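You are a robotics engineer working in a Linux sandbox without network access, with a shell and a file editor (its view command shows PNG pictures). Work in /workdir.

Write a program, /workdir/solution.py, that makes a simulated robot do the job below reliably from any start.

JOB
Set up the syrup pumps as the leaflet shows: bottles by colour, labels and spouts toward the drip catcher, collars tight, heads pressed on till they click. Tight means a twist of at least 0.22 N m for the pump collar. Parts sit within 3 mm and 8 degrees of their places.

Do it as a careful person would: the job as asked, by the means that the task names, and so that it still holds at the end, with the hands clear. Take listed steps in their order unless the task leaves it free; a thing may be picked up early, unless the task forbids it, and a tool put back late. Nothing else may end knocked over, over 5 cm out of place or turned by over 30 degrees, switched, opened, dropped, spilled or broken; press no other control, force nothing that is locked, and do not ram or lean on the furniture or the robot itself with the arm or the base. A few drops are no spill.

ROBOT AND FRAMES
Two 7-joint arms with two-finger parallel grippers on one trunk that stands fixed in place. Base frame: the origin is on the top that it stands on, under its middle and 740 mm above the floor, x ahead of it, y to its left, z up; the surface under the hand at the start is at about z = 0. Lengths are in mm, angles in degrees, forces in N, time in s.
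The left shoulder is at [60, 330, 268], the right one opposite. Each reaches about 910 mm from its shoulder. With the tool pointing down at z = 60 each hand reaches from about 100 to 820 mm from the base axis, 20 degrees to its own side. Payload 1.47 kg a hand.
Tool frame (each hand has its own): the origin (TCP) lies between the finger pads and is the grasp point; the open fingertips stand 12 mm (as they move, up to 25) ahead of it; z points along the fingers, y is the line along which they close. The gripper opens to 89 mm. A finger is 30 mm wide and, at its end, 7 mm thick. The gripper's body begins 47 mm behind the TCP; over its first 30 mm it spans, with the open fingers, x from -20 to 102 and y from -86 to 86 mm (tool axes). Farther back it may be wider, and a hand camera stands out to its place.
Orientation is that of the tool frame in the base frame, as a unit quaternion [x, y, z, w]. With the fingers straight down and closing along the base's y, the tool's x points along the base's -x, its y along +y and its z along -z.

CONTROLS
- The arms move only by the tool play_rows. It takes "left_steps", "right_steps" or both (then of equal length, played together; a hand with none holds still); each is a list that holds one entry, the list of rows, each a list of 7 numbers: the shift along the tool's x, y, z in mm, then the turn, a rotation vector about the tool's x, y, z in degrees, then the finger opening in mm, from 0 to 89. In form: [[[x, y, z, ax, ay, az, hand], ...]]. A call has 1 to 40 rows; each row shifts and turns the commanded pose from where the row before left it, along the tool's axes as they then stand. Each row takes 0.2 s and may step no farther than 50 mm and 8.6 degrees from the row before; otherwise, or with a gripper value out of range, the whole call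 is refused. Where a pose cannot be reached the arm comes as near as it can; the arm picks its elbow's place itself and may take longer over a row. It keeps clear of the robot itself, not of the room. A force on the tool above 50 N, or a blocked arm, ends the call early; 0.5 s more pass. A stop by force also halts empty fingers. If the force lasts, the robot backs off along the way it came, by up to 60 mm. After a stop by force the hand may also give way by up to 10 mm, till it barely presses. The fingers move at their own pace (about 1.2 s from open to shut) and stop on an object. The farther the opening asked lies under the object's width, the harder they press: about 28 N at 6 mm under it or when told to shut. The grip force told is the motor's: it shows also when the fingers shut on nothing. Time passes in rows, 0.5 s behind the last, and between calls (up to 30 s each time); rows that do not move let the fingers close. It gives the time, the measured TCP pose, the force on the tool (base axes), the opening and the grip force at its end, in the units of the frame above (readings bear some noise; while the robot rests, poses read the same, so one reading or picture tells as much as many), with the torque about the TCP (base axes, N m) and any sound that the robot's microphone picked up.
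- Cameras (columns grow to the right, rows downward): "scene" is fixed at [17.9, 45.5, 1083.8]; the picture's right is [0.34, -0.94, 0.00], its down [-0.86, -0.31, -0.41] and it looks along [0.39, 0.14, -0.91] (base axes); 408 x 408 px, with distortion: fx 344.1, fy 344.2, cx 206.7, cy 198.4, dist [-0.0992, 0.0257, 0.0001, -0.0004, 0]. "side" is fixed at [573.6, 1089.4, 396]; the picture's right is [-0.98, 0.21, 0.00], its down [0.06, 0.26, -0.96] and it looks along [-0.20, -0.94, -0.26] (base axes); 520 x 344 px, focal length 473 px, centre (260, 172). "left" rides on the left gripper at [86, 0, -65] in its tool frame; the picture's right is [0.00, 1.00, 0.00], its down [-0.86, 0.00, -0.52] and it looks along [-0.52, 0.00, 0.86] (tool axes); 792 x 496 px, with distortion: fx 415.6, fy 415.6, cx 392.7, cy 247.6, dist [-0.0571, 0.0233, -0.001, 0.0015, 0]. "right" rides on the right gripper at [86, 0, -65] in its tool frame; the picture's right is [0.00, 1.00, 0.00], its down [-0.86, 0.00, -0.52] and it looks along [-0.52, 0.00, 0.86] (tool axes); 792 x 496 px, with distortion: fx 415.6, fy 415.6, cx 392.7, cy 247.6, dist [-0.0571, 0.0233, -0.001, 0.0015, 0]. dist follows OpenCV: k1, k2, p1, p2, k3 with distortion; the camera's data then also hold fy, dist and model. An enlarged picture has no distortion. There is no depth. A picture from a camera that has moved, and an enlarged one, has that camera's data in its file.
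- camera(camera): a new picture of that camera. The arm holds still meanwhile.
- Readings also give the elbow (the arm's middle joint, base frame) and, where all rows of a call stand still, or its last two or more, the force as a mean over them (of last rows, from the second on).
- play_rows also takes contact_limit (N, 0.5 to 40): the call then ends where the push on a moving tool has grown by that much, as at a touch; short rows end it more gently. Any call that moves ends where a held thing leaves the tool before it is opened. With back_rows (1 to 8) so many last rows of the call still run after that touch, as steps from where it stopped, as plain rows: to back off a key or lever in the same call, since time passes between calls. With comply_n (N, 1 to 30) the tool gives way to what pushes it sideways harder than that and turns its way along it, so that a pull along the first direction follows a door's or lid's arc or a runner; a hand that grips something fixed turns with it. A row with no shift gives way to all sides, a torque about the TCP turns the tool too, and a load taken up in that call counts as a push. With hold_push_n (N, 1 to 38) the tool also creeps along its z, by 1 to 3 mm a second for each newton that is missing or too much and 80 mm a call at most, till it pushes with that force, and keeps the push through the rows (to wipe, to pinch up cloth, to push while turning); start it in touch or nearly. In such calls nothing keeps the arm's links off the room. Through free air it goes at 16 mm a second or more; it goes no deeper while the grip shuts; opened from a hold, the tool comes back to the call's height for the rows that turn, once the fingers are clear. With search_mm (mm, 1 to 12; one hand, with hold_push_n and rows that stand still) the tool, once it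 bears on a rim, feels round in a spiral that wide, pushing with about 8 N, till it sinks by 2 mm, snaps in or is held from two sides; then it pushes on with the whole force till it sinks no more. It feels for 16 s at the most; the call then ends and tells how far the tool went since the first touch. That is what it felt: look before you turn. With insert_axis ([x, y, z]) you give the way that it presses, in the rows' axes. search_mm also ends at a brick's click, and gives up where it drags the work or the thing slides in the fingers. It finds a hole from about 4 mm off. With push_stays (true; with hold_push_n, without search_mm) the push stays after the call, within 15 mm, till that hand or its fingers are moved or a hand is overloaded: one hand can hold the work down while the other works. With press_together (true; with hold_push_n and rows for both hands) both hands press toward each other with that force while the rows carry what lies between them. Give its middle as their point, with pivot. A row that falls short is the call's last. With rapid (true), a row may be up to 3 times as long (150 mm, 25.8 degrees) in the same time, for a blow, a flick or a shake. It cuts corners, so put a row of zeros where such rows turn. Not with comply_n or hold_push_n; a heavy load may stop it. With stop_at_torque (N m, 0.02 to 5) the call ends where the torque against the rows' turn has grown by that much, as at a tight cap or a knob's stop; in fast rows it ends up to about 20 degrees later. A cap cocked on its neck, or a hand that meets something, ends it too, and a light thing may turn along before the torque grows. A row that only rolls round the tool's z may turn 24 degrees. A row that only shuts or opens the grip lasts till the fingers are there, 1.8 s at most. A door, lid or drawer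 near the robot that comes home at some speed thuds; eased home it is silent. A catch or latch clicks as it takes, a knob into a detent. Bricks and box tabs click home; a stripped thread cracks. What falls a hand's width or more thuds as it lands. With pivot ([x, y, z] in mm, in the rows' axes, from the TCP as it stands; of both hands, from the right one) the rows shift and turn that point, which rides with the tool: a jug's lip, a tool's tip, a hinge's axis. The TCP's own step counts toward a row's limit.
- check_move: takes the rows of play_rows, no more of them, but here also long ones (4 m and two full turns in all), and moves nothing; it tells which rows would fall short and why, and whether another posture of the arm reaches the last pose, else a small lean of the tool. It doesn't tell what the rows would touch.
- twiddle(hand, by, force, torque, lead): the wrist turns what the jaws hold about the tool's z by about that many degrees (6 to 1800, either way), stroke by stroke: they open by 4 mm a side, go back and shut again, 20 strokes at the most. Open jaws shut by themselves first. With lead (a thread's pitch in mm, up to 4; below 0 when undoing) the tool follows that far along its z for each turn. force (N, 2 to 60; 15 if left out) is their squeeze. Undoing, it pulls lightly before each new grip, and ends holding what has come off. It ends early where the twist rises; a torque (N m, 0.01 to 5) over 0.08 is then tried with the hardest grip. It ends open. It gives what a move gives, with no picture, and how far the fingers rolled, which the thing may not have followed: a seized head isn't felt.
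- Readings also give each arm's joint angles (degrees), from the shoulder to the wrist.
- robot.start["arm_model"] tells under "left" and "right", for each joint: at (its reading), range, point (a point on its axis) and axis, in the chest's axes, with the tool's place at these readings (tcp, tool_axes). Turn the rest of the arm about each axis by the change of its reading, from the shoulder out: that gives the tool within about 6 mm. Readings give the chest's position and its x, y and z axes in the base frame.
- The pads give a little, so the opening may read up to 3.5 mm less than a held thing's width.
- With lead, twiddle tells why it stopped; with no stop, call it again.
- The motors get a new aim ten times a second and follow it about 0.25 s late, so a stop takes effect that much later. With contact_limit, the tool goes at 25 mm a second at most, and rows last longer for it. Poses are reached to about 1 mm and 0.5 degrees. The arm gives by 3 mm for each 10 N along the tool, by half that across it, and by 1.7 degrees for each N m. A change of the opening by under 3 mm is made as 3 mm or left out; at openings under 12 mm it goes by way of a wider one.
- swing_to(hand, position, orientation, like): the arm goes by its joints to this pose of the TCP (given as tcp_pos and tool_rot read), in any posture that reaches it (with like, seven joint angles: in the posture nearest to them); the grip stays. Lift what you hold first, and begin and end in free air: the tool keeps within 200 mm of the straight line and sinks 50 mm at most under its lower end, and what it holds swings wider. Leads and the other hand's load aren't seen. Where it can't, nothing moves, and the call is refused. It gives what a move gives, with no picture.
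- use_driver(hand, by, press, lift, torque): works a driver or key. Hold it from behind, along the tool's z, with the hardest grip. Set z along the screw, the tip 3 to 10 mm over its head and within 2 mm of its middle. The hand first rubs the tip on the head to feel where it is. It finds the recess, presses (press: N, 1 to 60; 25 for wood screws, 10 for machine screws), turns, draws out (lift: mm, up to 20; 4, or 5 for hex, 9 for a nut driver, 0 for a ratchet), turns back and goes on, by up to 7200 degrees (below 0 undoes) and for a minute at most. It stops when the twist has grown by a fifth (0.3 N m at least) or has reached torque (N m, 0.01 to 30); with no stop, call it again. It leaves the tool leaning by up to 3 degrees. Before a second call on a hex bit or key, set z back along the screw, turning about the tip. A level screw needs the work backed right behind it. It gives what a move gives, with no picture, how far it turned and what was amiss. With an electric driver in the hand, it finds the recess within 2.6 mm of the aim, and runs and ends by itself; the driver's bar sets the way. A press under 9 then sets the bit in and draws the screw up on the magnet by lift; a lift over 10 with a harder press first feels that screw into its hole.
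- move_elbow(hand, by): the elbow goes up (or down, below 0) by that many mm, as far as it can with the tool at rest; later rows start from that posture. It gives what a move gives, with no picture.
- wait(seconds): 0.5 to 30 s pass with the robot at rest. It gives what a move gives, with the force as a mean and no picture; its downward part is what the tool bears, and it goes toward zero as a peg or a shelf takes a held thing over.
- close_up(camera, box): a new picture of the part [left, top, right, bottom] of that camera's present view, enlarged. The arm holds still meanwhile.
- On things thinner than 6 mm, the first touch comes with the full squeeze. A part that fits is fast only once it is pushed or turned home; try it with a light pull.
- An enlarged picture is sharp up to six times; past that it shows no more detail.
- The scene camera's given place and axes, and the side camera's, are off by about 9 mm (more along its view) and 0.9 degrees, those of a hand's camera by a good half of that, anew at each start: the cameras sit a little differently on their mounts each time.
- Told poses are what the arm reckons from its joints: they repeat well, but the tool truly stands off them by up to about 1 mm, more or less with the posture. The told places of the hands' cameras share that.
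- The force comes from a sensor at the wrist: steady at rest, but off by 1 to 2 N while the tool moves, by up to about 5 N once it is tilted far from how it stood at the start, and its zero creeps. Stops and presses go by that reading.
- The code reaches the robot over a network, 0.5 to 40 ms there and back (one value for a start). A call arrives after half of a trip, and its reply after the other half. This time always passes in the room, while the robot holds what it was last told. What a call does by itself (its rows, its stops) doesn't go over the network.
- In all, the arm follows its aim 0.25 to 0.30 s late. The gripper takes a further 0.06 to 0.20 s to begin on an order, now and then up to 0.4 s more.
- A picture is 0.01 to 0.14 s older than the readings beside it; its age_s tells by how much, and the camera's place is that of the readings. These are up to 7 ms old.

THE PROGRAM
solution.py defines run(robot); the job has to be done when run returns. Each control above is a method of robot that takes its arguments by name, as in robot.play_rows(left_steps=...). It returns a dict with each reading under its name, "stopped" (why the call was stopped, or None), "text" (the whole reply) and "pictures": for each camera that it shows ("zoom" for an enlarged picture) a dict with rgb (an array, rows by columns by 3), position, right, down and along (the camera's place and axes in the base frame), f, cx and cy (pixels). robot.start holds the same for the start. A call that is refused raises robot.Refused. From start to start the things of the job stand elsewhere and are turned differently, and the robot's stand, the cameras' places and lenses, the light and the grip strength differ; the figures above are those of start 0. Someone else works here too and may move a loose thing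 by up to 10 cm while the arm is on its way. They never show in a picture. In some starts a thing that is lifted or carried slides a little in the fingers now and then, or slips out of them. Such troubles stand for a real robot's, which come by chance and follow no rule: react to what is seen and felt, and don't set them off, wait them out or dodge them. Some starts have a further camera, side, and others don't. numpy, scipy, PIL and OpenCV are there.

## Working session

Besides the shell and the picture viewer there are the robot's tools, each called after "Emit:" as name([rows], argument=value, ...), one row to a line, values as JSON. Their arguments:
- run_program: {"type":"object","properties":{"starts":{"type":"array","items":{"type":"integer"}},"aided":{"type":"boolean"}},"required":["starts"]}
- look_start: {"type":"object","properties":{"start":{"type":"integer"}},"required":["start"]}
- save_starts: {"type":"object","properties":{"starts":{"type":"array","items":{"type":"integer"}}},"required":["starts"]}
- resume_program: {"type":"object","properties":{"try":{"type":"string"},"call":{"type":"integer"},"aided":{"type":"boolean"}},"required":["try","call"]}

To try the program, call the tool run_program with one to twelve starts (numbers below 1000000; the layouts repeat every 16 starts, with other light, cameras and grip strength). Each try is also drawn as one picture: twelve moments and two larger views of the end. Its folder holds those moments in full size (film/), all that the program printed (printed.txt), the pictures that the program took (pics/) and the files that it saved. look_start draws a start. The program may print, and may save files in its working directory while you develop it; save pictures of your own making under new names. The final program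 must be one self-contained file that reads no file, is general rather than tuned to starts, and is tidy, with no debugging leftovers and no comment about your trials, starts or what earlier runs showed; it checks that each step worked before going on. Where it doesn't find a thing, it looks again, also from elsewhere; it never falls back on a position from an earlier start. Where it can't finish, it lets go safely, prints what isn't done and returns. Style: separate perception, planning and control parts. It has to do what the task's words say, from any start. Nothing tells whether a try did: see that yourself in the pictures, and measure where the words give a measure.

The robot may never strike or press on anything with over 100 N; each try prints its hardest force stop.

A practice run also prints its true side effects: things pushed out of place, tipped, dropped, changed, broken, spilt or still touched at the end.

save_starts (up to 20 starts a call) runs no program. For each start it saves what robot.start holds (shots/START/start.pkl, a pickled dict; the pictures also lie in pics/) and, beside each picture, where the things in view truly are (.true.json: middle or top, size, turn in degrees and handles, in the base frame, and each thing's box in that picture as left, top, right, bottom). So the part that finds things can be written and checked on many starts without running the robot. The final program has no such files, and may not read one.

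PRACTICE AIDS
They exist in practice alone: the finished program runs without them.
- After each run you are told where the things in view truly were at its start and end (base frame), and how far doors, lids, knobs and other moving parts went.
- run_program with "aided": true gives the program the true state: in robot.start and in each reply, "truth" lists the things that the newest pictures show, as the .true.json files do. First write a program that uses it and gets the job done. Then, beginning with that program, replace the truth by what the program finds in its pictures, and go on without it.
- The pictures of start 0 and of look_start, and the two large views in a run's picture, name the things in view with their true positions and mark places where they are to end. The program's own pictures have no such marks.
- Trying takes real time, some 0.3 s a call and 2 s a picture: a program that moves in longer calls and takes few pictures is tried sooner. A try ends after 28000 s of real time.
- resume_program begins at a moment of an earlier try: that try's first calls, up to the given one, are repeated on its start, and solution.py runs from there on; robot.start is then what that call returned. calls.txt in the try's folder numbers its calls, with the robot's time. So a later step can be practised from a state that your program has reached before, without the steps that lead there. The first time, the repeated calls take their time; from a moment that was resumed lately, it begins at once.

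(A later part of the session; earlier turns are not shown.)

```bash
cd /workdir && cat src/a_geometry.py src/b_models.py
```

```text
"""Sets up the syrup station as its leaflet shows.

The parts of this file: geometry, models of the things, perception, planning,
control, and the job itself. Lengths are in mm, angles in degrees, forces in N.
A pose is a 4 x 4 matrix.
"""
import itertools
from dataclasses import dataclass, field
from functools import cached_property

import cv2
import numpy as np
from scipy import ndimage
from scipy.optimize import least_squares
from scipy.spatial.transform import Rotation
from scipy.stats import qmc


# =============================================================================
# Geometry
# =============================================================================

UP = np.array([0.0, 0.0, 1.0])
inverse = np.linalg.inv
length = np.linalg.norm


def unit(vectors):
    vectors = np.asarray(vectors, float)
    return vectors / np.maximum(length(vectors, axis=-1, keepdims=True), 1e-9)


def twist(x=0.0, y=0.0, z=0.0, about_x=0.0, about_y=0.0, about_z=0.0):
    """The pose of a shift and a rotation vector."""
    pose = np.eye(4)
    pose[:3, :3] = cv2.Rodrigues(np.radians([about_x, about_y, about_z], dtype=float))[0]
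    pose[:3, 3] = x, y, z
    return pose


def untwist(pose):
    """The shift and the rotation vector of a pose."""
    return np.r_[pose[:3, 3], Rotation.from_matrix(pose[:3, :3]).as_rotvec(degrees=True)]


def upright(x, y, z=0.0, yaw=0.0):
    return twist(x, y, z, about_z=yaw)


def raised(pose, by):
    return twist(z=by) @ pose


def mapped(pose, points):
    return np.asarray(points, float) @ pose[:3, :3].T + pose[:3, 3]


def heading(vector):
    return np.degrees(np.arctan2(vector[1], vector[0]))


def direction(yaw):
    return np.array([np.cos(np.radians(yaw)), np.sin(np.radians(yaw)), 0.0])


def yaw_of(pose):
    return heading(pose[:3, 0])


def tilt_of(pose):
    return np.degrees(np.arccos(np.clip(pose[2, 2], -1.0, 1.0)))


def wrapped(angle, period=360.0):
    return (angle + period / 2) % period - period / 2


def apart(first, second):
    """The level distance between two poses."""
    return length(first[:2, 3] - second[:2, 3])


def lattice(*axes):
    """All combinations of the values on the axes, one to a row."""
    return np.stack(np.meshgrid(*axes, indexing="ij"), -1).reshape(-1, len(axes)).astype(float)


def spaced(low, high, step):
    return np.linspace(low, high, int(np.ceil(abs(high - low) / step)) + 1)


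# =============================================================================
# Models of the things
# =============================================================================
# An edge sample is a row of seven numbers: a point, the direction across the
# edge toward its outside, and a sign: 1 if the outside is the brighter side,
# -1 if it is the darker one, 0 if it may be either.

def samples(points, outward, sign):
    points = np.atleast_2d(points)
    return np.c_[points, np.broadcast_to(outward, points.shape), np.full(len(points), sign)]


def between(start, end, step):
    count = max(1, int(length(np.subtract(end, start)) / step))
    return np.asarray(start) + np.outer((np.arange(count) + 0.5) / count, np.subtract(end, start))


def spokes(count):
    angles = np.arange(count) * 2 * np.pi / count
    return np.c_[np.cos(angles), np.sin(angles), np.zeros(count)]


class Line:
    """A straight edge that shows on a surface."""

    def __init__(self, start, end, outward, sign=0, step=6.0):
        self.points, self.sign = between(start, end, step), sign
        self.outward = np.asarray(outward, float)
        self.along = unit(np.subtract(end, start))

    def edges(self, eye):
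        across = unit(np.cross(self.along, eye - self.points))
        return samples(self.points, across * np.sign(across @ self.outward)[:, None], self.sign)


class Ring:
    """A level circle that shows on a surface."""

    def __init__(self, radius, z, sign=0, count=36):
        self.outward, self.sign = spokes(count), sign
        self.points = self.outward * radius + UP * z

    def edges(self, eye):
        across = unit(np.cross(np.cross(UP, self.outward), eye - self.points))
        side = np.sign(np.sum(across * self.outward, axis=1))
        return samples(self.points, across * side[:, None], self.sign)


def frame(xs, ys, z, sign=0, step=6.0):
    """The four lines of a level rectangle: low y, high y, low x, high x."""
    lines = [Line((xs[0] + 2, y, z), (xs[1] - 2, y, z), (0, out, 0), sign, step)
             for y, out in zip(ys, (-1, 1))]
    return lines + [Line((x, ys[0] + 2, z), (x, ys[1] - 2, z), (out, 0, 0), sign, min(step, 5.0))
                    for x, out in zip(xs, (-1, 1))]


class Block:
    """A box with rounded edges."""

    def __init__(self, xs, ys, zs, bevel=0.0, sign=0, step=4.0):
        low, high = np.array([xs, ys, zs], float).T
        self.middle, self.half = (low + high) / 2, (high - low) / 2 - bevel
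        self.bevel, self.sign, self.step = bevel, sign, step

    def distance(self, points):
        over = np.abs(points - self.middle) - self.half
        return length(np.maximum(over, 0), axis=-1) + np.minimum(over.max(-1), 0) - self.bevel

    def surface(self, step):
        axes = [spaced(-half, half, step) for half in self.half + 0.7 * self.bevel]
        points = lattice(*axes)
        return points[(np.abs(points) >= np.abs(points).max(0) - 1e-6).any(1)] + self.middle

    def edges(self, eye):
        """The outline as seen from the eye."""
        found = [np.zeros((0, 7))]
        for axis, first, second in itertools.product(range(3), (-1, 1), (-1, 1)):
            along, one, other = np.roll(np.eye(3), -axis, axis=0) * [[1], [first], [second]]
            middle = self.middle + (one + other) * self.half
            points = between(middle - along * self.half, middle + along * self.half, self.step)
            sight = eye - middle
            if (sight @ one > 0) != (sight @ other > 0):
                across = unit(np.cross(along, sight))
                across *= np.sign(across @ (one + other))
                found.append(samples(points + across * self.bevel, across, self.sign))
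        return np.vstack(found)


class Lathe:
    """A solid of revolution about z. Its profile lists (radius, z) from the bottom up."""

    def __init__(self, profile, sign=0, step=2.0):
        self.profile = np.array([(0, profile[0][1]), *profile, (0, profile[-1][1])], float)
        self.sign, self.step = sign, step
        self.sides = np.diff(self.profile, axis=0)
        self.normals = unit(self.sides[:, ::-1] * [1, -1])

    def distance(self, points):
        radius, z = length(points[..., :2], axis=-1), points[..., 2]
        offset = np.stack([radius, z], -1)[..., None, :] - self.profile[:-1]
        share = np.clip(np.sum(offset * self.sides, -1) / np.sum(self.sides ** 2, -1), 0, 1)
        gap = length(offset - share[..., None] * self.sides, axis=-1).min(-1)
        inside = radius < np.interp(z, self.profile[:, 1], self.profile[:, 0], left=0, right=0)
        return np.where(inside, -gap, gap)

    def surface(self, step):
        corners = self.profile[1:-1]
        rings = [*corners, *(point for pair in itertools.pairwise(corners)
                             if length(pair[1] - pair[0]) > step for point in between(*pair, step))]
        return np.vstack([spokes(max(6, int(7 * radius / step))) * radius + UP * z for radius, z in rings])

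    def edges(self, eye):
        """The outline as seen from the eye: parts of the rims, and lines down the sides."""
        found = [np.zeros((0, 7))]
        for (radius, z), below, above in zip(self.profile[1:-1], self.normals, self.normals[1:]):
            if below[0] * above[1] - below[1] * above[0] <= 0:
                continue
            rim = Ring(radius, z, count=max(16, int(6.3 * radius / self.step)))
            sight = eye - rim.points
            faces = [rim.outward * normal[0] + UP * normal[1] for normal in (below, above)]
            turned = (np.sum(faces[0] * sight, 1) > 0) != (np.sum(faces[1] * sight, 1) > 0)
            across = unit(np.cross(np.cross(UP, rim.outward), sight))
            across *= np.sign(np.sum(across * (faces[0] + faces[1]), 1))[:, None]
            found.append(samples(rim.points, across, self.sign)[turned])
        for start, end, normal in zip(self.profile, self.profile[1:], self.normals):
            if end[1] - start[1] < 1.5 * self.step:
                continue
            cosine = (start[0] - normal[1] / normal[0] * (eye[2] - start[1])) / max(length(eye[:2]), 1e-6)
            if abs(cosine) < 1:
                for side in (-1, 1):
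                    spoke = direction(heading(eye) + side * np.degrees(np.arccos(cosine)))
                    points = between(spoke * start[0] + UP * start[1], spoke * end[0] + UP * end[1], self.step)
                    found.append(samples(points, spoke * normal[0] + UP * normal[1], self.sign))
        return np.vstack(found)


class Posed:
    """A solid or a shape, set at a pose within another shape."""

    def __init__(self, inner, pose):
        self.inner, self.pose, self.back = inner, pose, inverse(pose)

    def distance(self, points):
        return self.inner.distance(mapped(self.back, points))

    def surface(self, step):
        return mapped(self.pose, self.inner.surface(step))

    def edges(self, eye):
        edges = self.inner.edges(mapped(self.back, eye))
        return np.c_[mapped(self.pose, edges[:, :3]), edges[:, 3:6] @ self.pose[:3, :3].T, edges[:, 6]]


class Shape:
    """Solids that take up room, and the edges by which the whole is known in a picture."""

    def __init__(self, solids, marks=(), outlined=True):
        self.solids = list(solids)
        self.features = list(marks) + (self.solids if outlined else [])
        self.points = self.surface(12.0)
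        self.middle = (self.points.min(0) + self.points.max(0)) / 2
        self.radius = length(self.points - self.middle, axis=1).max()
        self.height = self.points[:, 2].max()

    def distance(self, points):
        return np.min([solid.distance(points) for solid in self.solids], axis=0)

    def surface(self, step):
        return np.vstack([solid.surface(step) for solid in self.solids])

    def edges(self, eye):
        return np.vstack([feature.edges(eye) for feature in self.features])


@dataclass(eq=False)
class Thing:
    """A shape at a pose. The parts stand on z = 0 of their own frame and face toward its -y."""
    name: str
    shape: Shape
    pose: np.ndarray
    colour: str = ""

    def at(self, pose):
        return Thing(self.name, self.shape, pose, self.colour)

    def distance(self, points):
        return self.shape.distance(mapped(inverse(self.pose), points))

    @property
    def middle(self):
        return mapped(self.pose, self.shape.middle)

    @property
    def points(self):
        return mapped(self.pose, self.shape.points)


POCKETS_X, POCKET_Y, POCKET_HALF, POCKET_FLOOR, CADDY_TOP = (-85.0, 0.0, 85.0), 32.5, 25.5, 10.0, 34.0
TRAY_Y, TRAY_FLOOR, TRAY_RIM = -37.5, 8.0, 14.0
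LEAFLET_COLOURS = ("red", "green", "orange")

CADDY = Shape(
    [Block((-130, 130), (-72.5, -2.5), (0, TRAY_RIM)), Block((-130, 130), (-2.5, 72.5), (0, CADDY_TOP))],
    [line for x in POCKETS_X for line in frame((x - POCKET_HALF, x + POCKET_HALF),
                                               (POCKET_Y - POCKET_HALF, POCKET_Y + POCKET_HALF), CADDY_TOP, 1, 5.0)]
    + frame((-110.5, 110.5), (TRAY_Y - 25.5, TRAY_Y + 25.5), TRAY_RIM, 1, 9.0)
    + frame((-130, 130), (-2.5, 72.5), CADDY_TOP, 0, 10.0)
    + frame((-130, 130), (-72.5, -2.5), TRAY_RIM, 0, 10.0)[::2]
    + frame((-130, 130), (-72.5, -2.5), TRAY_RIM, 0, 10.0)[3:],
    outlined=False)

SLOT_PITCH, CATCHER_TOP = 210 / 26, 16.6
SLOTS_X = (np.arange(26) - 12.5) * SLOT_PITCH
CATCHER_PAN = Block((-110, 110), (-25, 25), (0, CATCHER_TOP), 1.0, step=8.0)
CATCHER_GRID = frame((-105, 105), (-20, 20), CATCHER_TOP, 0, 8.0)
CATCHER = Shape(
    [CATCHER_PAN],
    CATCHER_GRID
    + [Line((x + side * 1.6, -13, CATCHER_TOP), (x + side * 1.6, 13, CATCHER_TOP), (side, 0, 0), 1, 12.0)
       for x in SLOTS_X for side in (-1, 1)]
    + [Line((x - 1, side * 15.2, CATCHER_TOP), (x + 1, side * 15.2, CATCHER_TOP), (0, side, 0), 1)
       for x in SLOTS_X for side in (-1, 1)],
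    outlined=False)

SHOULDER_Z, NECK_Z = 106.0, 128.0
BOTTLE = Shape([Block((-25, 25), (-25, 25), (0, SHOULDER_Z), 4.5),
                Lathe([(14, SHOULDER_Z), (14, NECK_Z - 0.5), (13.5, NECK_Z)])],
               [Ring(10.2, NECK_Z - 0.3, 1)])

FLANGE_Z, RACK_TOP = 111.0, 128.0
BODY = Shape([Lathe([(3.1, 0), (3.1, 66), (9.4, 76), (9.4, FLANGE_Z), (13.5, FLANGE_Z), (13.5, 113),
                     (7.5, 113), (7.5, 126), (5, 128), (5, 161.5), (3.7, 163)])])

COLLAR = Shape([Lathe([(18.4, 0), (18.4, 19), (17.8, 19.6)], sign=1)], [Ring(8.2, 19.4, 1)])

SPRING = Shape([Lathe([(10.2, 0.5), (10.2, 23)], step=1.5)])

HEAD = Shape([Lathe([(12, 0), (12, 19.5), (16, 19.5), (16, 25), (14, 27)], sign=1),
              Block((-4.5, 4.5), (-56, -12), (17.2, 24.4), 1.0, sign=1, step=2.5)])

RACK_X = (-65.0, 0.0, 65.0)
RACK = Shape([Block((-112, 112), (-42, 42), (0, 10)), Block((-112, 112), (-22, 22), (0, RACK_TOP))],
             frame((-112, 112), (-22, 22), RACK_TOP), outlined=False)

LEAFLET_SLANT = twist(z=5, about_x=60)
LEAFLET = Shape([Posed(Block((-210, 210), (0, 300), (-4, 0)), LEAFLET_SLANT), Block((-210, 210), (0, 150), (0, 4)),
                 Block((-210, 210), (146, 156), (0, 260))],
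                [Posed(line, LEAFLET_SLANT) for line in np.delete(frame((-210, 210), (0, 300), 0, -1), 1)],
                outlined=False)

WALL = Shape([Block((-900, 900), (190, 214), (0, 900))])

JAR = Shape([Lathe([(50, 0), (50, 200)], step=6.0)])


def fingertips_ahead(opening):
    """How far the fingertips stand ahead of the TCP."""
    return float(np.interp(opening, [0, 21, 37, 56, 72, 89], [24, 24, 23.2, 20.8, 17, 11.5]))


def finger_solids(opening):
    """The fingers with their links, in the tool's frame."""
    tip, inner = fingertips_ahead(opening), opening / 2
    link_y, link_z = np.interp(opening, [10, 56, 89], [57, 77, 87]), np.interp(opening, [10, 56, 89], [-42, -55, -67])
    pieces = [((-15, 15), (inner, inner + 7), (tip - 40, tip)),
              ((-11, 11), (inner + 7, inner + 13), (tip - 40, tip - 9)),
              ((-18, 18), (inner + 3, inner + 19), (tip - 52, tip - 36)),
              ((-15, 15), (inner + 10, link_y - 14), (link_z - 10, (link_z + tip - 38) / 2 + 6)),
              ((-15, 15), (link_y - 20, link_y), (link_z - 22, link_z + 10))]
    return [Block(xs, sorted(side * np.array(ys)), zs) for xs, ys, zs in pieces for side in (-1, 1)]


PALM = [Block((-21, 21), (-52, 52), (-80, -47)), Block((-38, 38), (-52, 52), (-150, -80), 8.0),
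        Lathe([(48, -300), (48, -150)])]
CAMERA_MOUNT = [Block((66, 104), (-17, 17), (-86, -47)), Block((38, 80), (-7, 7), (-135, -86))]


POST = Shape([Lathe([(50, 0), (50, 45)]), Lathe([(38, 45), (38, 90)]), Block((-108, 75), (-27, 27), (88, 112), 3.0)])
MAST = Shape([Block((-17, 17), (-17, 17), (0, 700), 8.0)])
ARM_FOOT = Shape([Lathe([(65, 0), (65, 12)]), Lathe([(48, 12), (48, 150), (70, 170), (70, 330)])])
```

```bash
cd /workdir && cat src/c_vision.py src/d_chart.py
```

```text
# =============================================================================
# Perception: pictures, and fitting a model's edges to them
# =============================================================================

def camera_pose(picture):
    axes = np.c_[picture["right"], picture["down"], picture["along"]]
    pose = np.eye(4)
    pose[:3, :3], pose[:3, 3] = Rotation.from_matrix(axes).as_matrix(), picture["position"]
    return pose


@dataclass(eq=False)
class Mount:
    """How a camera truly sits, as a correction to its told pose."""
    error: np.ndarray = field(default_factory=lambda: np.zeros(6))


class View:
    """A picture with its camera, and the things known to stand in its way."""

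    def __init__(self, picture, mount, in_the_way=()):
        self.rgb, self.told, self.mount = picture["rgb"], camera_pose(picture), mount
        self.in_the_way = list(in_the_way)
        self.focal = np.array([picture["f"], picture.get("fy", picture["f"])])
        self.centre = np.array([picture["cx"], picture["cy"]])
        self.dist = np.array(picture.get("dist", np.zeros(5)), float)
        self.size = np.array(self.rgb.shape[1::-1])

    @property
    def pose(self):
        return self.told @ twist(*self.mount.error)

    @property
    def eye(self):
        return self.pose[:3, 3]

    @property
    def matrix(self):
        return np.array([[self.focal[0], 0, self.centre[0]], [0, self.focal[1], self.centre[1]], [0, 0, 1]])

    @cached_property
    def tones(self):
        """The picture on a scale on which its grain is about the same in dark and light."""
        return 16 * np.sqrt(self.rgb.astype(np.float32) + 6)

    @cached_property
    def straightened(self):
        """The tones without the lens's distortion, and a mask of the pixels that nothing known covers."""
        free = np.ones(self.rgb.shape[:2], np.uint8)
        for thing in self.in_the_way:
            for solid in thing.shape.solids:
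                points = mapped(thing.pose, solid.surface(6.0))
                points = points[mapped(inverse(self.pose), points)[:, 2] > 20]
                if len(points):
                    cv2.fillConvexPoly(free, cv2.convexHull(self.project(points).astype(np.int32)), 0)
        free = cv2.erode(free, np.ones((25, 25), np.uint8))
        return [cv2.undistort(image, self.matrix, self.dist) for image in (self.tones, free)]

    def project(self, points):
        local = mapped(inverse(self.pose), points)
        x, y = np.moveaxis(np.clip(local[..., :2] / np.maximum(local[..., 2:], 1e-3), -3, 3), -1, 0)
        k1, k2, p1, p2, k3 = self.dist
        square = x * x + y * y
        gain = 1 + square * (k1 + square * (k2 + square * k3))
        bent = [x * gain + 2 * p1 * x * y + p2 * (square + 2 * x * x),
                y * gain + 2 * p2 * x * y + p1 * (square + 2 * y * y)]
        return np.stack(bent, -1) * self.focal + self.centre

    def rays(self, pixels):
        flat = cv2.undistortPoints(np.asarray(pixels, float).reshape(-1, 1, 2), self.matrix, self.dist)[:, 0]
        return np.c_[flat, np.ones(len(flat))] @ self.pose[:3, :3].T

    def on_level(self, pixels, z):
        rays = self.rays(pixels)
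        return self.eye + rays * (z - self.eye[2]) / np.minimum(rays[:, 2:], -1e-3)

    def holds(self, pixels, margin=3):
        return ((pixels > margin) & (pixels < self.size - 1 - margin)).all(-1)

    def sees(self, points, things=()):
        """Which of the points are in the picture and hidden by none of the things."""
        seen = self.holds(self.project(points))
        for thing in (*things, *self.in_the_way):
            seen[seen] = ~hidden_by(thing, points[seen], self.eye)
        return seen


def hidden_by(thing, points, eye):
    """Follows the lines of sight from the points to the eye; tells which run into the thing."""
    to_local = inverse(thing.pose)
    points, eye = mapped(to_local, points), mapped(to_local, eye)
    ways, ends = unit(eye - points), length(eye - points, axis=1)
    nearest = np.sum((thing.shape.middle - points) * ways, axis=1)
    miss = length(points + ways * nearest[:, None] - thing.shape.middle, axis=1)
    gone, ends = np.maximum(nearest - thing.shape.radius, 0.0), np.minimum(ends, nearest + thing.shape.radius)
    hidden = np.zeros(len(points), bool)
    going = np.flatnonzero((miss < thing.shape.radius + 2) & (gone < ends))
    while len(going):
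        gap = thing.shape.distance(points[going] + ways[going] * gone[going, None])
        hidden[going] = gap < -0.3
        gone[going] += np.maximum(gap, 1.5)
        going = going[~hidden[going] & (gone[going] < ends[going])]
    return hidden


def read_pixels(image, pixels):
    """The image's values at pixel places of any array shape."""
    flat = pixels.reshape(-1, 2).astype(np.float32)
    padded = np.zeros((-(-len(flat) // 1024) * 1024 + 1024, 2), np.float32)
    padded[:len(flat)] = flat
    values = cv2.remap(image, padded.reshape(-1, 1024, 2), None, cv2.INTER_LINEAR, borderMode=cv2.BORDER_REPLICATE)
    return values.reshape(-1, *image.shape[2:])[:len(flat)].reshape(*pixels.shape[:-1], *image.shape[2:])


class Outline:
    """The visible edge samples of a thing in one view, and what the picture shows across them."""

    def __init__(self, view, thing, others=()):
        edges = thing.shape.edges(mapped(inverse(thing.pose), view.eye))
        edges = edges[view.sees(mapped(thing.pose, edges[:, :3]), [thing, *others])]
        self.view, self.local, self.signs = view, edges[:, :3], edges[:, 6]
        points, outward = mapped(thing.pose, self.local), edges[:, 3:6] @ thing.pose[:3, :3].T
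        self.pixels = view.project(points)
        along = unit(view.project(points + 0.1 * unit(np.cross(outward, view.eye - points))) - self.pixels)
        across = (view.project(points + 0.1 * outward) - self.pixels) * 10
        self.normals = unit(across - along * np.sum(across * along, 1, keepdims=True))
        self.scale = view.focal[0] / length(view.eye - thing.middle)

    def __len__(self):
        return len(self.local)

    def offsets(self, pose):
        """How far the samples move across their edges, in pixels, if the thing is at this pose."""
        return np.sum((self.view.project(mapped(pose, self.local)) - self.pixels) * self.normals, axis=1)

    def profiles(self, reach):
        """Offsets out to the reach, and how clear an edge (0 to 1) each sample has at each."""
        step = max(0.5, reach / 80)
        blur = max(1.0, step, min(0.2 * self.scale, 1.6)) / step
        count, spare = int(np.ceil(reach / step)), int(5 * blur)
        offsets = np.arange(-count - spare, count + spare + 1) * step
        along = self.normals[:, ::-1] * [1, -1] * np.clip(0.35 * self.scale, 0.7, 2.0)
        pixels = (self.pixels[:, None, None] + offsets[:, None, None] * self.normals[:, None, None]
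                  + np.arange(-2, 3)[:, None] * along[:, None, None])
        tones = read_pixels(self.view.tones, pixels).mean(2)
        slope = ndimage.gaussian_filter1d(tones, blur, axis=1, order=1) * blur * 2.5
        contrast = np.sqrt(np.mean(slope ** 2, axis=2))
        contrast *= slope.sum(2) * self.signs[:, None] >= 0
        contrast = np.maximum(contrast - 0.7 * ndimage.gaussian_filter1d(contrast, 4 * blur, axis=1), 0)
        clear = contrast / (contrast + 6) * self.view.holds(pixels[:, :, 2], 1)
        return offsets[spare:-spare], clear[:, spare:-spare]

    def nearest_edges(self, reach):
        """For each sample, the offset of the clearest edge within the reach, and how clear it is."""
        offsets, clear = self.profiles(reach + 1)
        peaks = (clear[:, 1:-1] >= clear[:, :-2]) & (clear[:, 1:-1] > clear[:, 2:])
        liking = peaks * clear[:, 1:-1] * (1 - 0.35 * (offsets[1:-1] / (reach + 1)) ** 2)
        rows, best = np.arange(len(self)), liking.argmax(1) + 1
        before, here, after = (clear[rows, best + side] / (1 - clear[rows, best + side]) for side in (-1, 0, 1))
        part = 0.5 * (before - after) / np.minimum(before - 2 * here + after, -1e-6)
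        found = liking.max(1) > 0
        return np.where(found, offsets[best] + part * (offsets[1] - offsets[0]), 0), clear[rows, best] * found


@dataclass
class Match:
    """Where a thing was found, the share of its edge samples that show there, and their number."""
    pose: np.ndarray
    share: float
    count: int

    def good(self, share=0.55, count=20):
        return self.share >= share and self.count >= count


SCATTER = 2 * qmc.Sobol(6, seed=0).random(8192) - 1
CLEAR_EDGE = 0.3


class Fitter:
    """Moves a thing in the axes of a frame till its edges lie on those in the views."""

    def __init__(self, thing, views, others=(), axes=None):
        self.thing, self.views, self.others = thing, views, [other for other in others if other is not thing]
        self.axes = thing.pose if axes is None else axes
        self.held = inverse(self.axes) @ thing.pose
        self.change = np.zeros(6)

    def pose(self, change):
        return self.axes @ twist(*change) @ self.held

    def outlines(self):
        moved = self.thing.at(self.pose(self.change))
        return [outline for view in self.views if len(outline := Outline(view, moved, self.others))]

    def slopes(self, outline):
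        return np.stack([outline.offsets(self.pose(self.change + 0.1 * axis)) * 10 for axis in np.eye(6)], 1)

    def search(self, spread):
        """Jumps to the best of many changes scattered within the spread."""
        free = np.count_nonzero(spread)
        count = {1: 128, 2: 1024, 3: 4096}.get(free, 8192)
        changes = np.zeros((count, 6))
        changes[1:, spread > 0] = SCATTER[1:count, :free] * spread[spread > 0]
        scores = -0.01 * np.sum((changes / np.maximum(spread, 1e-6)) ** 2, axis=1)
        for outline in self.outlines():
            moves = (self.slopes(outline) @ changes.T).astype(np.float32)
            offsets, clear = outline.profiles(np.abs(moves).max() + 1)
            step = offsets[1] - offsets[0]
            gap = 1.7 * moves.std() / count ** (1 / free) / step
            clear = ndimage.maximum_filter1d(clear, 2 * int(0.7 * gap) + 1, axis=1)
            clear = ndimage.gaussian_filter1d(clear, max(0.5 * gap, 0.5), axis=1)
            scores += np.take_along_axis(clear, np.rint((moves - offsets[0]) / step).astype(int), 1).sum(0)
        self.change = self.change + changes[scores.argmax()]

    def settle(self, slack, reach):
        """One robust least-squares step toward the nearest edges; slack is how far each axis may be off."""
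        slopes, misses, weights = [np.zeros((0, 6))], [np.zeros(0)], [np.zeros(0)]
        for outline in self.outlines():
            within = max(1.5, reach * outline.scale)
            offsets, clear = outline.nearest_edges(within)
            slopes.append(self.slopes(outline) / within)
            misses.append(offsets / within)
            weights.append(clear * (clear > CLEAR_EDGE / 2))
        slopes, misses, weights = np.vstack(slopes), np.concatenate(misses), np.concatenate(weights)
        stiffness, step = 1 / np.maximum(slack, 1e-4) ** 2, np.zeros(6)
        for _ in range(8):
            trust = weights / (1 + ((misses - slopes @ step) / 0.35) ** 2)
            step = np.linalg.solve(slopes.T * trust @ slopes + np.diag(stiffness),
                                   slopes.T * trust @ misses - stiffness * self.change)
        self.change = self.change + step

    def match(self):
        shown = [np.zeros(0, bool)]
        for outline in self.outlines():
            within = max(1.2, 0.5 * outline.scale)
            offsets, clear = outline.nearest_edges(within)
            shown.append((clear > CLEAR_EDGE) & (np.abs(offsets) < within))
        shown = np.concatenate(shown)
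        return Match(self.pose(self.change), float(shown.sum() / max(len(shown), 1)), len(shown))


def fit(thing, views, spread, slack=(0,) * 6, others=(), axes=None):
    """Finds the thing within the spread (three shifts, three turns) of its pose; it may also give by the slack."""
    fitter, spread = Fitter(thing, views, others, axes), np.array(spread, float)
    if spread.any():
        for share in (1.0, 0.3) if spread[:3].max() < 8 else (1.0, 0.35, 0.12):
            fitter.search(spread * share)
    for reach in (1.0, 0.6, 0.4):
        fitter.settle(np.maximum(spread, slack), reach)
    return fitter.match()


def calibrate(mount, views, caddy, spread, others=()):
    """Finds the mount's error from several views of the caddy; returns the caddy's match."""
    seen_at = [fit(caddy, [view], (spread, spread, spread, 0, 0, spread / 6), (0, 0, 0, 1.5, 1.5, 0), others)
               for view in views]
    pairs = [(view, found.pose) for view, found in zip(views, seen_at) if found.good(0.45, 60)]
    if len(pairs) < 3:
        return Match(caddy.pose, 0.0, 0)
    guess = np.r_[mount.error, caddy.pose[:2, 3], 0.0, yaw_of(caddy.pose)]
    expected = np.array([6, 6, 8, 1, 1, 1, 1e4, 1e4, 1, 1e4])
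    for reach in (1.5, 2.5, 1.5):
        outlines = [Outline(view, caddy.at(pose), others) for view, pose in pairs]
        edges = [outline.nearest_edges(reach) for outline in outlines]

        def misses(values):
            mount.error = values[:6]
            pose = upright(*values[6:])
            return np.concatenate([(outline.offsets(pose) - offsets) * clear
                                   for outline, (offsets, clear) in zip(outlines, edges)] + [values / expected])

        guess = least_squares(misses, guess, loss="soft_l1", f_scale=0.3).x
        mount.error = guess[:6]
        pairs = [(view, upright(*guess[6:])) for view, _ in pairs]
    return Fitter(caddy.at(upright(*guess[6:])), [view for view, _ in pairs], others).match()



# =============================================================================
# Perception: searching the table
# =============================================================================

TABLE_LOW, TABLE_HIGH = np.array([-180.0, -500.0]), np.array([1130.0, 820.0])


class Chart:
    """The table seen from above: a level grid on which pictures are laid. Columns run along x, rows along y."""

    def __init__(self, views, step, low=TABLE_LOW, high=TABLE_HIGH):
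        self.views, self.step, self.low = views, step, np.asarray(low, float)
        self.size = tuple(int(count) for count in (np.asarray(high) - low) / step)

    def places(self, cells):
        """The level places of cells given as (column, row)."""
        return self.low + np.asarray(cells, float) * self.step

    def layers(self, z):
        """Each view laid on the level z, and the cells that it shows."""
        to_world = np.array([[self.step, 0, self.low[0]], [0, self.step, self.low[1]], [0, 0, z], [0, 0, 1]])
        for view in self.views:
            tones, free = view.straightened
            warp = view.matrix @ inverse(view.pose)[:3] @ to_world
            blur = 0.4 * self.step * view.focal[0] / (view.eye[2] - z)
            laid = [cv2.warpPerspective(image, warp, self.size, flags=cv2.INTER_LINEAR | cv2.WARP_INVERSE_MAP)
                    for image in (cv2.GaussianBlur(tones, None, blur), free)]
            yield laid[0], cv2.erode(laid[1], np.ones((5, 5), np.uint8))

    def mean(self, z, measure):
        """The mean over the views of a measure of each layer; it counts less where few views show the cell."""
        total, count = 0.0, 0.3
        for tones, shown in self.layers(z):
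            total, count = total + measure(tones) * shown, count + shown.astype(np.float32)
        return total / count

    def search(self, outline, z, yaws, most):
        """The poses, best first, at which edges on the level z run like those of the outline."""
        field = self.mean(z, edge_directions)
        best, turns = np.full(field.shape, -1.0, np.float32), np.zeros(field.shape)
        half = int(length(outline[:, :2], axis=1).max() / self.step) + 4
        for yaw in yaws:
            points, normals = (outline[:, first:first + 3] @ twist(about_z=yaw)[:3, :3].T for first in (0, 3))
            kernel = np.zeros((2 * half + 1,) * 2, complex)
            columns, rows = np.rint(points[:, :2] / self.step + half).astype(int).T
            np.add.at(kernel, (rows, columns), (normals[:, 0] + 1j * normals[:, 1]) ** 2 / len(points))
            score = sum(cv2.filter2D(part(field).astype(np.float32), -1, ndimage.gaussian_filter(part(kernel), 0.6))
                        for part in (np.real, np.imag))
            turns[score > best] = yaw
            best = np.maximum(best, score)
        rows, columns = np.nonzero((best == ndimage.maximum_filter(best, int(30 / self.step))) & (best > 0.12))
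        order = np.argsort(-best[rows, columns])[:most]
        return [upright(*self.places((column, row)), 0, turns[row, column])
                for row, column in zip(rows[order], columns[order])]


def edge_directions(tones):
    """Complex numbers with twice the angle of each edge's normal; their size is near 1 on a clear edge."""
    slopes = cv2.Scharr(tones, -1, 1, 0, scale=1 / 16) + 1j * cv2.Scharr(tones, -1, 0, 1, scale=1 / 16)
    return np.mean(slopes ** 2, axis=2) / (np.mean(np.abs(slopes) ** 2, axis=2) + 9.0 ** 2)


def top_outline(shape, z):
    """The edge samples that lie about on the level z, as seen from above."""
    edges = shape.edges(UP * 5000)
    edges = edges[np.abs(edges[:, 2] - z) < 4]
    edges[:, 3:6] = unit(edges[:, 3:6] * [1, 1, 0])
    return edges
```

```bash
cd /workdir && cat src/d_survey.py
```

```text
def line_with_ends(half):
    """The outline of a lone straight edge; an edge that runs on beyond its ends matches it badly."""
    ends = [samples(between((side * (half + 10), 0, 0), (side * (half + 100), 0, 0), 6), (1, 0, 0), 0)
            for side in (-1, 1)]
    return np.vstack([samples(between((-half, 0, 0), (half, 0, 0), 6), (0, 1, 0), 0), *ends])


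def turns(*angles):
    return tuple(twist(about_z=angle) for angle in angles)


@dataclass(frozen=True)
class Sought:
    """How a kind of thing is searched for on the chart and then confirmed in the views."""
    shape: Shape
    level: float
    step: float             # of the chart
    yaws: tuple             # tried on the chart
    spread: tuple           # tried in the views
    share: float            # of its edge samples that must show there
    guesses: tuple = turns(0)       # poses that the chart cannot tell apart
    outline: np.ndarray = None      # if not that of the shape's top

    def candidates(self, views, foot, most):
        outline = top_outline(self.shape, self.level) if self.outline is None else self.outline
        return [raised(pose, foot) for pose in Chart(views, self.step).search(outline, foot + self.level, self.yaws, most)]


SOUGHT = {
    "leaflet": Sought(LEAFLET, 5.0, 4.0, range(0, 180, 2), (25, 6, 0, 0, 0, 1.5), 0.8, turns(0, 180),
                      line_with_ends(210)),
    "jar": Sought(JAR, 0.0, 4.0, (0,), (10, 10, 0, 0, 0, 0), 0.56, outline=samples(spokes(40) * 50, spokes(40), 0)),
    "caddy": Sought(CADDY, CADDY_TOP, 4.0, range(0, 360, 3), (6, 6, 0, 0, 0, 3), 0.55),
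    "rack": Sought(RACK, RACK_TOP, 4.0, range(0, 180, 3), (6, 5, 0, 0, 0, 3), 0.55),
    "bottle": Sought(BOTTLE, NECK_Z - 1, 1.5, (0,), (2, 2, 0, 0, 0, 17), 0.5, turns(0, 30, 60)),
    "catcher": Sought(CATCHER, CATCHER_TOP, 2.5, range(0, 180, 3), (3.5, 3, 0, 0, 0, 2.5), 0.55,
                      tuple(twist(x=slots * SLOT_PITCH) for slots in (0, -1, 1))),
    "head": Sought(HEAD, 25.0, 2.0, range(0, 360, 10), (3, 3, 0, 0, 0, 8), 0.5),
    "collar": Sought(COLLAR, 19.4, 1.5, (0,), (2, 2, 0, 0, 0, 0), 0.55),
    "spring": Sought(SPRING, 21.0, 1.5, (0,), (2, 2, 0, 0, 0, 0), 0.5),
}


def best_views(views, thing, others, most):
    """The views that show the thing best: much of it, and from near by."""
    points = mapped(thing.pose, thing.shape.points[::max(1, len(thing.shape.points) // 40)])
    points = points[points[:, 2] >= np.median(points[:, 2])]
    worth = np.array([view.sees(points, others).mean() ** 2 / length(view.eye - thing.middle) for view in views])
    return [views[index] for index in np.argsort(-worth)[:most] if worth[index] > 0]


def confirm(thing, views, spread, others, guesses=turns(0)):
    """The thing's best match near its pose, in the views that show it best."""
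    near = best_views(views, thing, others, 4)
    return max((fit(thing.at(thing.pose @ guess), near, spread, others=others) for guess in guesses),
               key=lambda match: match.share)


def overlaps(thing, others):
    """Whether the thing would stand in the room that another takes up."""
    points = mapped(thing.pose, (thing.shape.points + thing.shape.middle) / 2)
    return any(other.distance(points).min() < 0 for other in others
               if length(other.middle - thing.middle) < other.shape.radius + thing.shape.radius)


def find(name, count, views, others, foot=0.0):
    """Up to so many things of a kind that stand at the foot's height, clear of the others."""
    sought, matches, found = SOUGHT[name], [], []
    for pose in sought.candidates(views, foot, 24):
        thing = Thing(name, sought.shape, pose)
        if not overlaps(thing, others):
            matches.append(confirm(thing, views, sought.spread, others, sought.guesses))
        if len(matches) >= count + 2 and sum(match.good(sought.share) for match in matches) >= count:
            break
    NOTE(name, [round(match.share, 2) for match in matches])
    for match in sorted(matches, key=lambda match: -match.share):
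        thing = Thing(name, sought.shape, match.pose)
        if len(found) < count and match.good(sought.share) and not overlaps(thing, others + found):
            found.append(thing)
    return found


def bodies_in(rack, views, others):
    hung = [Thing("body", BODY, rack.pose @ twist(x, 0, RACK_TOP - FLANGE_Z)) for x in RACK_X]
    matches = [confirm(body, views, (3, 3, 0, 0, 0, 0), [rack, *others]) for body in hung]
    NOTE("bodies", [round(match.share, 2) for match in matches])
    return [body.at(match.pose) for body, match in zip(hung, matches) if match.good(0.55)]


HUES = {"red": 0.0, "orange": 30.0, "green": 130.0}


def colours_on(views, pose, patch, normal, others):
    """For each view that shows a flat patch, given in the pose's frame: its colours, and how large it shows."""
    points, normal = mapped(pose, patch), pose[:3, :3] @ normal
    for view in views:
        sight = view.eye - points.mean(0)
        if (facing := unit(sight) @ normal) > 0.15 and view.sees(points, others).mean() > 0.9:
            yield read_pixels(view.rgb, view.project(points)) + 4.0, facing * 400 / length(sight)


def hue_of(views, pose, patch, normal, others):
    """The patch's hue, or None where no view shows it."""
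    tints = [size * (colours / colours.sum(1, keepdims=True)).mean(0) @ np.exp(2j * np.pi * np.arange(3) / 3)
             for colours, size in colours_on(views, pose, patch, normal, others)]
    return float(np.angle(sum(tints), deg=True)) if tints else None


def name_hues(hues, names):
    """Deals out the colours' names to the hues, each at most once."""
    return min(itertools.permutations(names, len(hues)),
               key=lambda order: sum(wrapped(hue - HUES[name]) ** 2 for hue, name in zip(hues, order)))


TAGS = [lattice(x + spaced(-24, 24, 4), [-2.6], (20, 24, 28)) for x in POCKETS_X]
LABEL_PATCHES = np.array([lattice((-14, -12, 12, 14), [-25.2], (72, 76, 80, 84)),     # paper beside the label's dot
                          lattice((-3, -1, 1, 3), [-25.2], (74, 76, 78, 80)),         # the dot
                          lattice((-12, -4, 4, 12), [-25.2], (94, 96, 98, 100))])     # the bottle above the label
FACES = (0, 90, 180, 270)


def pocket_colours(caddy, views, others):
    """The colours of the pockets' tags, or None where the views leave them open."""
    hues = [hue_of(views, caddy.pose, tag, (0, -1, 0), others) for tag in TAGS]
    NOTE("tags", hues)
    return None if None in hues else name_hues(hues, HUES)


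def labelled_faces(bottle, views, others):
    """For each face that the views show, by its turn, how much paler the label's place is than its surroundings."""
    faces = {}
    for turn in FACES:
        shown = list(colours_on(views, bottle.pose @ twist(about_z=turn), LABEL_PATCHES.reshape(-1, 3), (0, -1, 0),
                                others))
        if shown and max(size for _, size in shown) > 0.2:
            pale = np.log([np.median(colours.min(1).reshape(3, -1), axis=1) for colours, _ in shown])
            faces[turn] = np.average(pale[:, 0] - pale[:, 1:].max(1), weights=[size ** 2 for _, size in shown])
    NOTE("label", bottle.colour, {turn: round(float(pale), 2) for turn, pale in faces.items()})
    return faces


def label_turn(faces):
    """The turn that brings a bottle's -y side onto its label, or None where that is still open."""
    if faces and max(faces.values()) > 0.3:
        return max(faces, key=faces.get)
    unseen = [turn for turn in FACES if turn not in faces]
    return unseen[0] if len(unseen) == 1 else None


# =============================================================================
# Perception: what stands where on the table
# =============================================================================

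SHOULDERS = {"left": np.array([60.0, 330.0, 268.0]), "right": np.array([60.0, -330.0, 268.0])}
ROBOT = [Thing("post", POST, np.eye(4)), Thing("mast", MAST, twist(-5, 0, 105, about_y=-13)),
         *(Thing("arm", ARM_FOOT, upright(*shoulder[:2])) for shoulder in SHOULDERS.values())]

SEATS_Z = {"bottle": POCKET_FLOOR, "body": POCKET_FLOOR + NECK_Z - FLANGE_Z, "collar": 125.0, "spring": 144.6,
           "head": 170.0}
SLOTS = [("catcher", 1), *itertools.product(SEATS_Z, range(len(POCKETS_X)))]


def seat(name, pocket):
    """A part's place in the caddy's frame."""
    if name == "catcher":
        return upright(0, TRAY_Y, TRAY_FLOOR)
    return upright(POCKETS_X[pocket], POCKET_Y, SEATS_Z[name])


class Bench:
    """What is known to be on the table. Placed parts are kept by their slot, a name and a pocket."""

    def __init__(self):
        self.caddy, self.loose, self.fixtures, self.placed = None, [], [], {}
        self.colours = LEAFLET_COLOURS

    def things(self, *without):
        """All that takes up room, but for these."""
        known = [self.caddy, *self.placed.values(), *self.loose, *self.fixtures]
        return [thing for thing in known if thing is not None and thing not in without]

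    def place_of(self, name, pocket):
        return self.caddy.pose @ seat(name, pocket)

    def stack(self, pocket):
        return [part for (name, where), part in self.placed.items() if where == pocket and name != "catcher"]

    def wanted(self, name):
        return sum(slot[0] == name and slot not in self.placed for slot in SLOTS)

    def missing(self):
        return [name for name in ("catcher", *SEATS_Z)
                if sum(part.name == name for part in self.loose) < self.wanted(name)]

    def station(self):
        """The caddy with all that is in it, as one thing."""
        back = inverse(self.caddy.pose)
        parts = [Posed(part.shape, back @ part.pose) for part in (self.caddy, *self.placed.values())]
        return Thing("station", Shape(parts), self.caddy.pose)

    def move_station(self, pose):
        change = pose @ inverse(self.caddy.pose)
        for part in (self.caddy, *self.placed.values()):
            part.pose = change @ part.pose

    def find_caddy(self, views):
        """Finds the caddy, and with it how the camera sits. Tells whether it did."""
        for pose in SOUGHT["caddy"].candidates(views, 0.0, 4):
            caddy = Thing("caddy", CADDY, pose)
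            views[0].mount.error = np.zeros(6)
            match = calibrate(views[0].mount, best_views(views, caddy, [], 6), caddy, 18.0)
            NOTE("caddy", match, views[0].mount.error)
            if match.good(0.72):
                self.caddy = caddy.at(upright(*match.pose[:2, 3], 0, yaw_of(match.pose)))
                return True
        return False

    def find_station(self, views):
        """Finds the caddy anew, with whatever is in it. Tells whether it did."""
        station = self.station()
        best = confirm(station, views, (5, 5, 0, 0, 0, 2), ROBOT)
        if not best.good(0.65):
            guesses = SOUGHT["caddy"].candidates(views, 0.0, 4)
            guesses += [catcher.pose @ twist(about_z=turn) @ twist(y=-TRAY_Y, z=-TRAY_FLOOR) for turn in (0, 180)
                        for catcher in find("catcher", 1, views, ROBOT, TRAY_FLOOR)]
            best = max([best, *(confirm(station.at(pose), views, (6, 6, 0, 0, 0, 3), ROBOT) for pose in guesses)],
                       key=lambda match: match.share)
        NOTE("station", best)
        if best.good(0.55):
            self.move_station(best.pose)
        return best.good(0.55)

    def take_stock(self, views):
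        """Finds the leaflet, the rack and all loose parts."""
        if not any(thing.name == "wall" for thing in self.fixtures):
            self.fixtures = find("leaflet", 1, views, [self.caddy, *ROBOT])
            self.fixtures += [Thing("wall", WALL, leaflet.pose) for leaflet in self.fixtures]
            self.fixtures += find("jar", 1, views, self.things() + ROBOT)
        self.loose, self.fixtures = [], [thing for thing in self.fixtures if thing.name != "rack"]
        racks = {rack: bodies_in(rack, views, self.things()) for rack in find("rack", 2, views, self.things() + ROBOT)}
        if racks:
            rack = max(racks, key=lambda rack: len(racks[rack]))
            self.fixtures.append(rack)
            self.loose += racks[rack]
        for name in ("bottle", "catcher", "head", "collar", "spring"):
            if self.wanted(name):
                self.loose += find(name, self.wanted(name), views, self.things() + ROBOT)
        bottles = [part for part in self.loose if part.name == "bottle"]
        hues = [hue_of(views, bottle.pose, spokes(16) * 19 + UP * SHOULDER_Z, UP, []) or 0.0 for bottle in bottles]
        free = set(HUES) - {part.colour for part in self.placed.values()}
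        for bottle, colour in zip(bottles, name_hues(hues, free)):
            bottle.colour = colour
        NOTE("stock", self.loose, self.fixtures)
```

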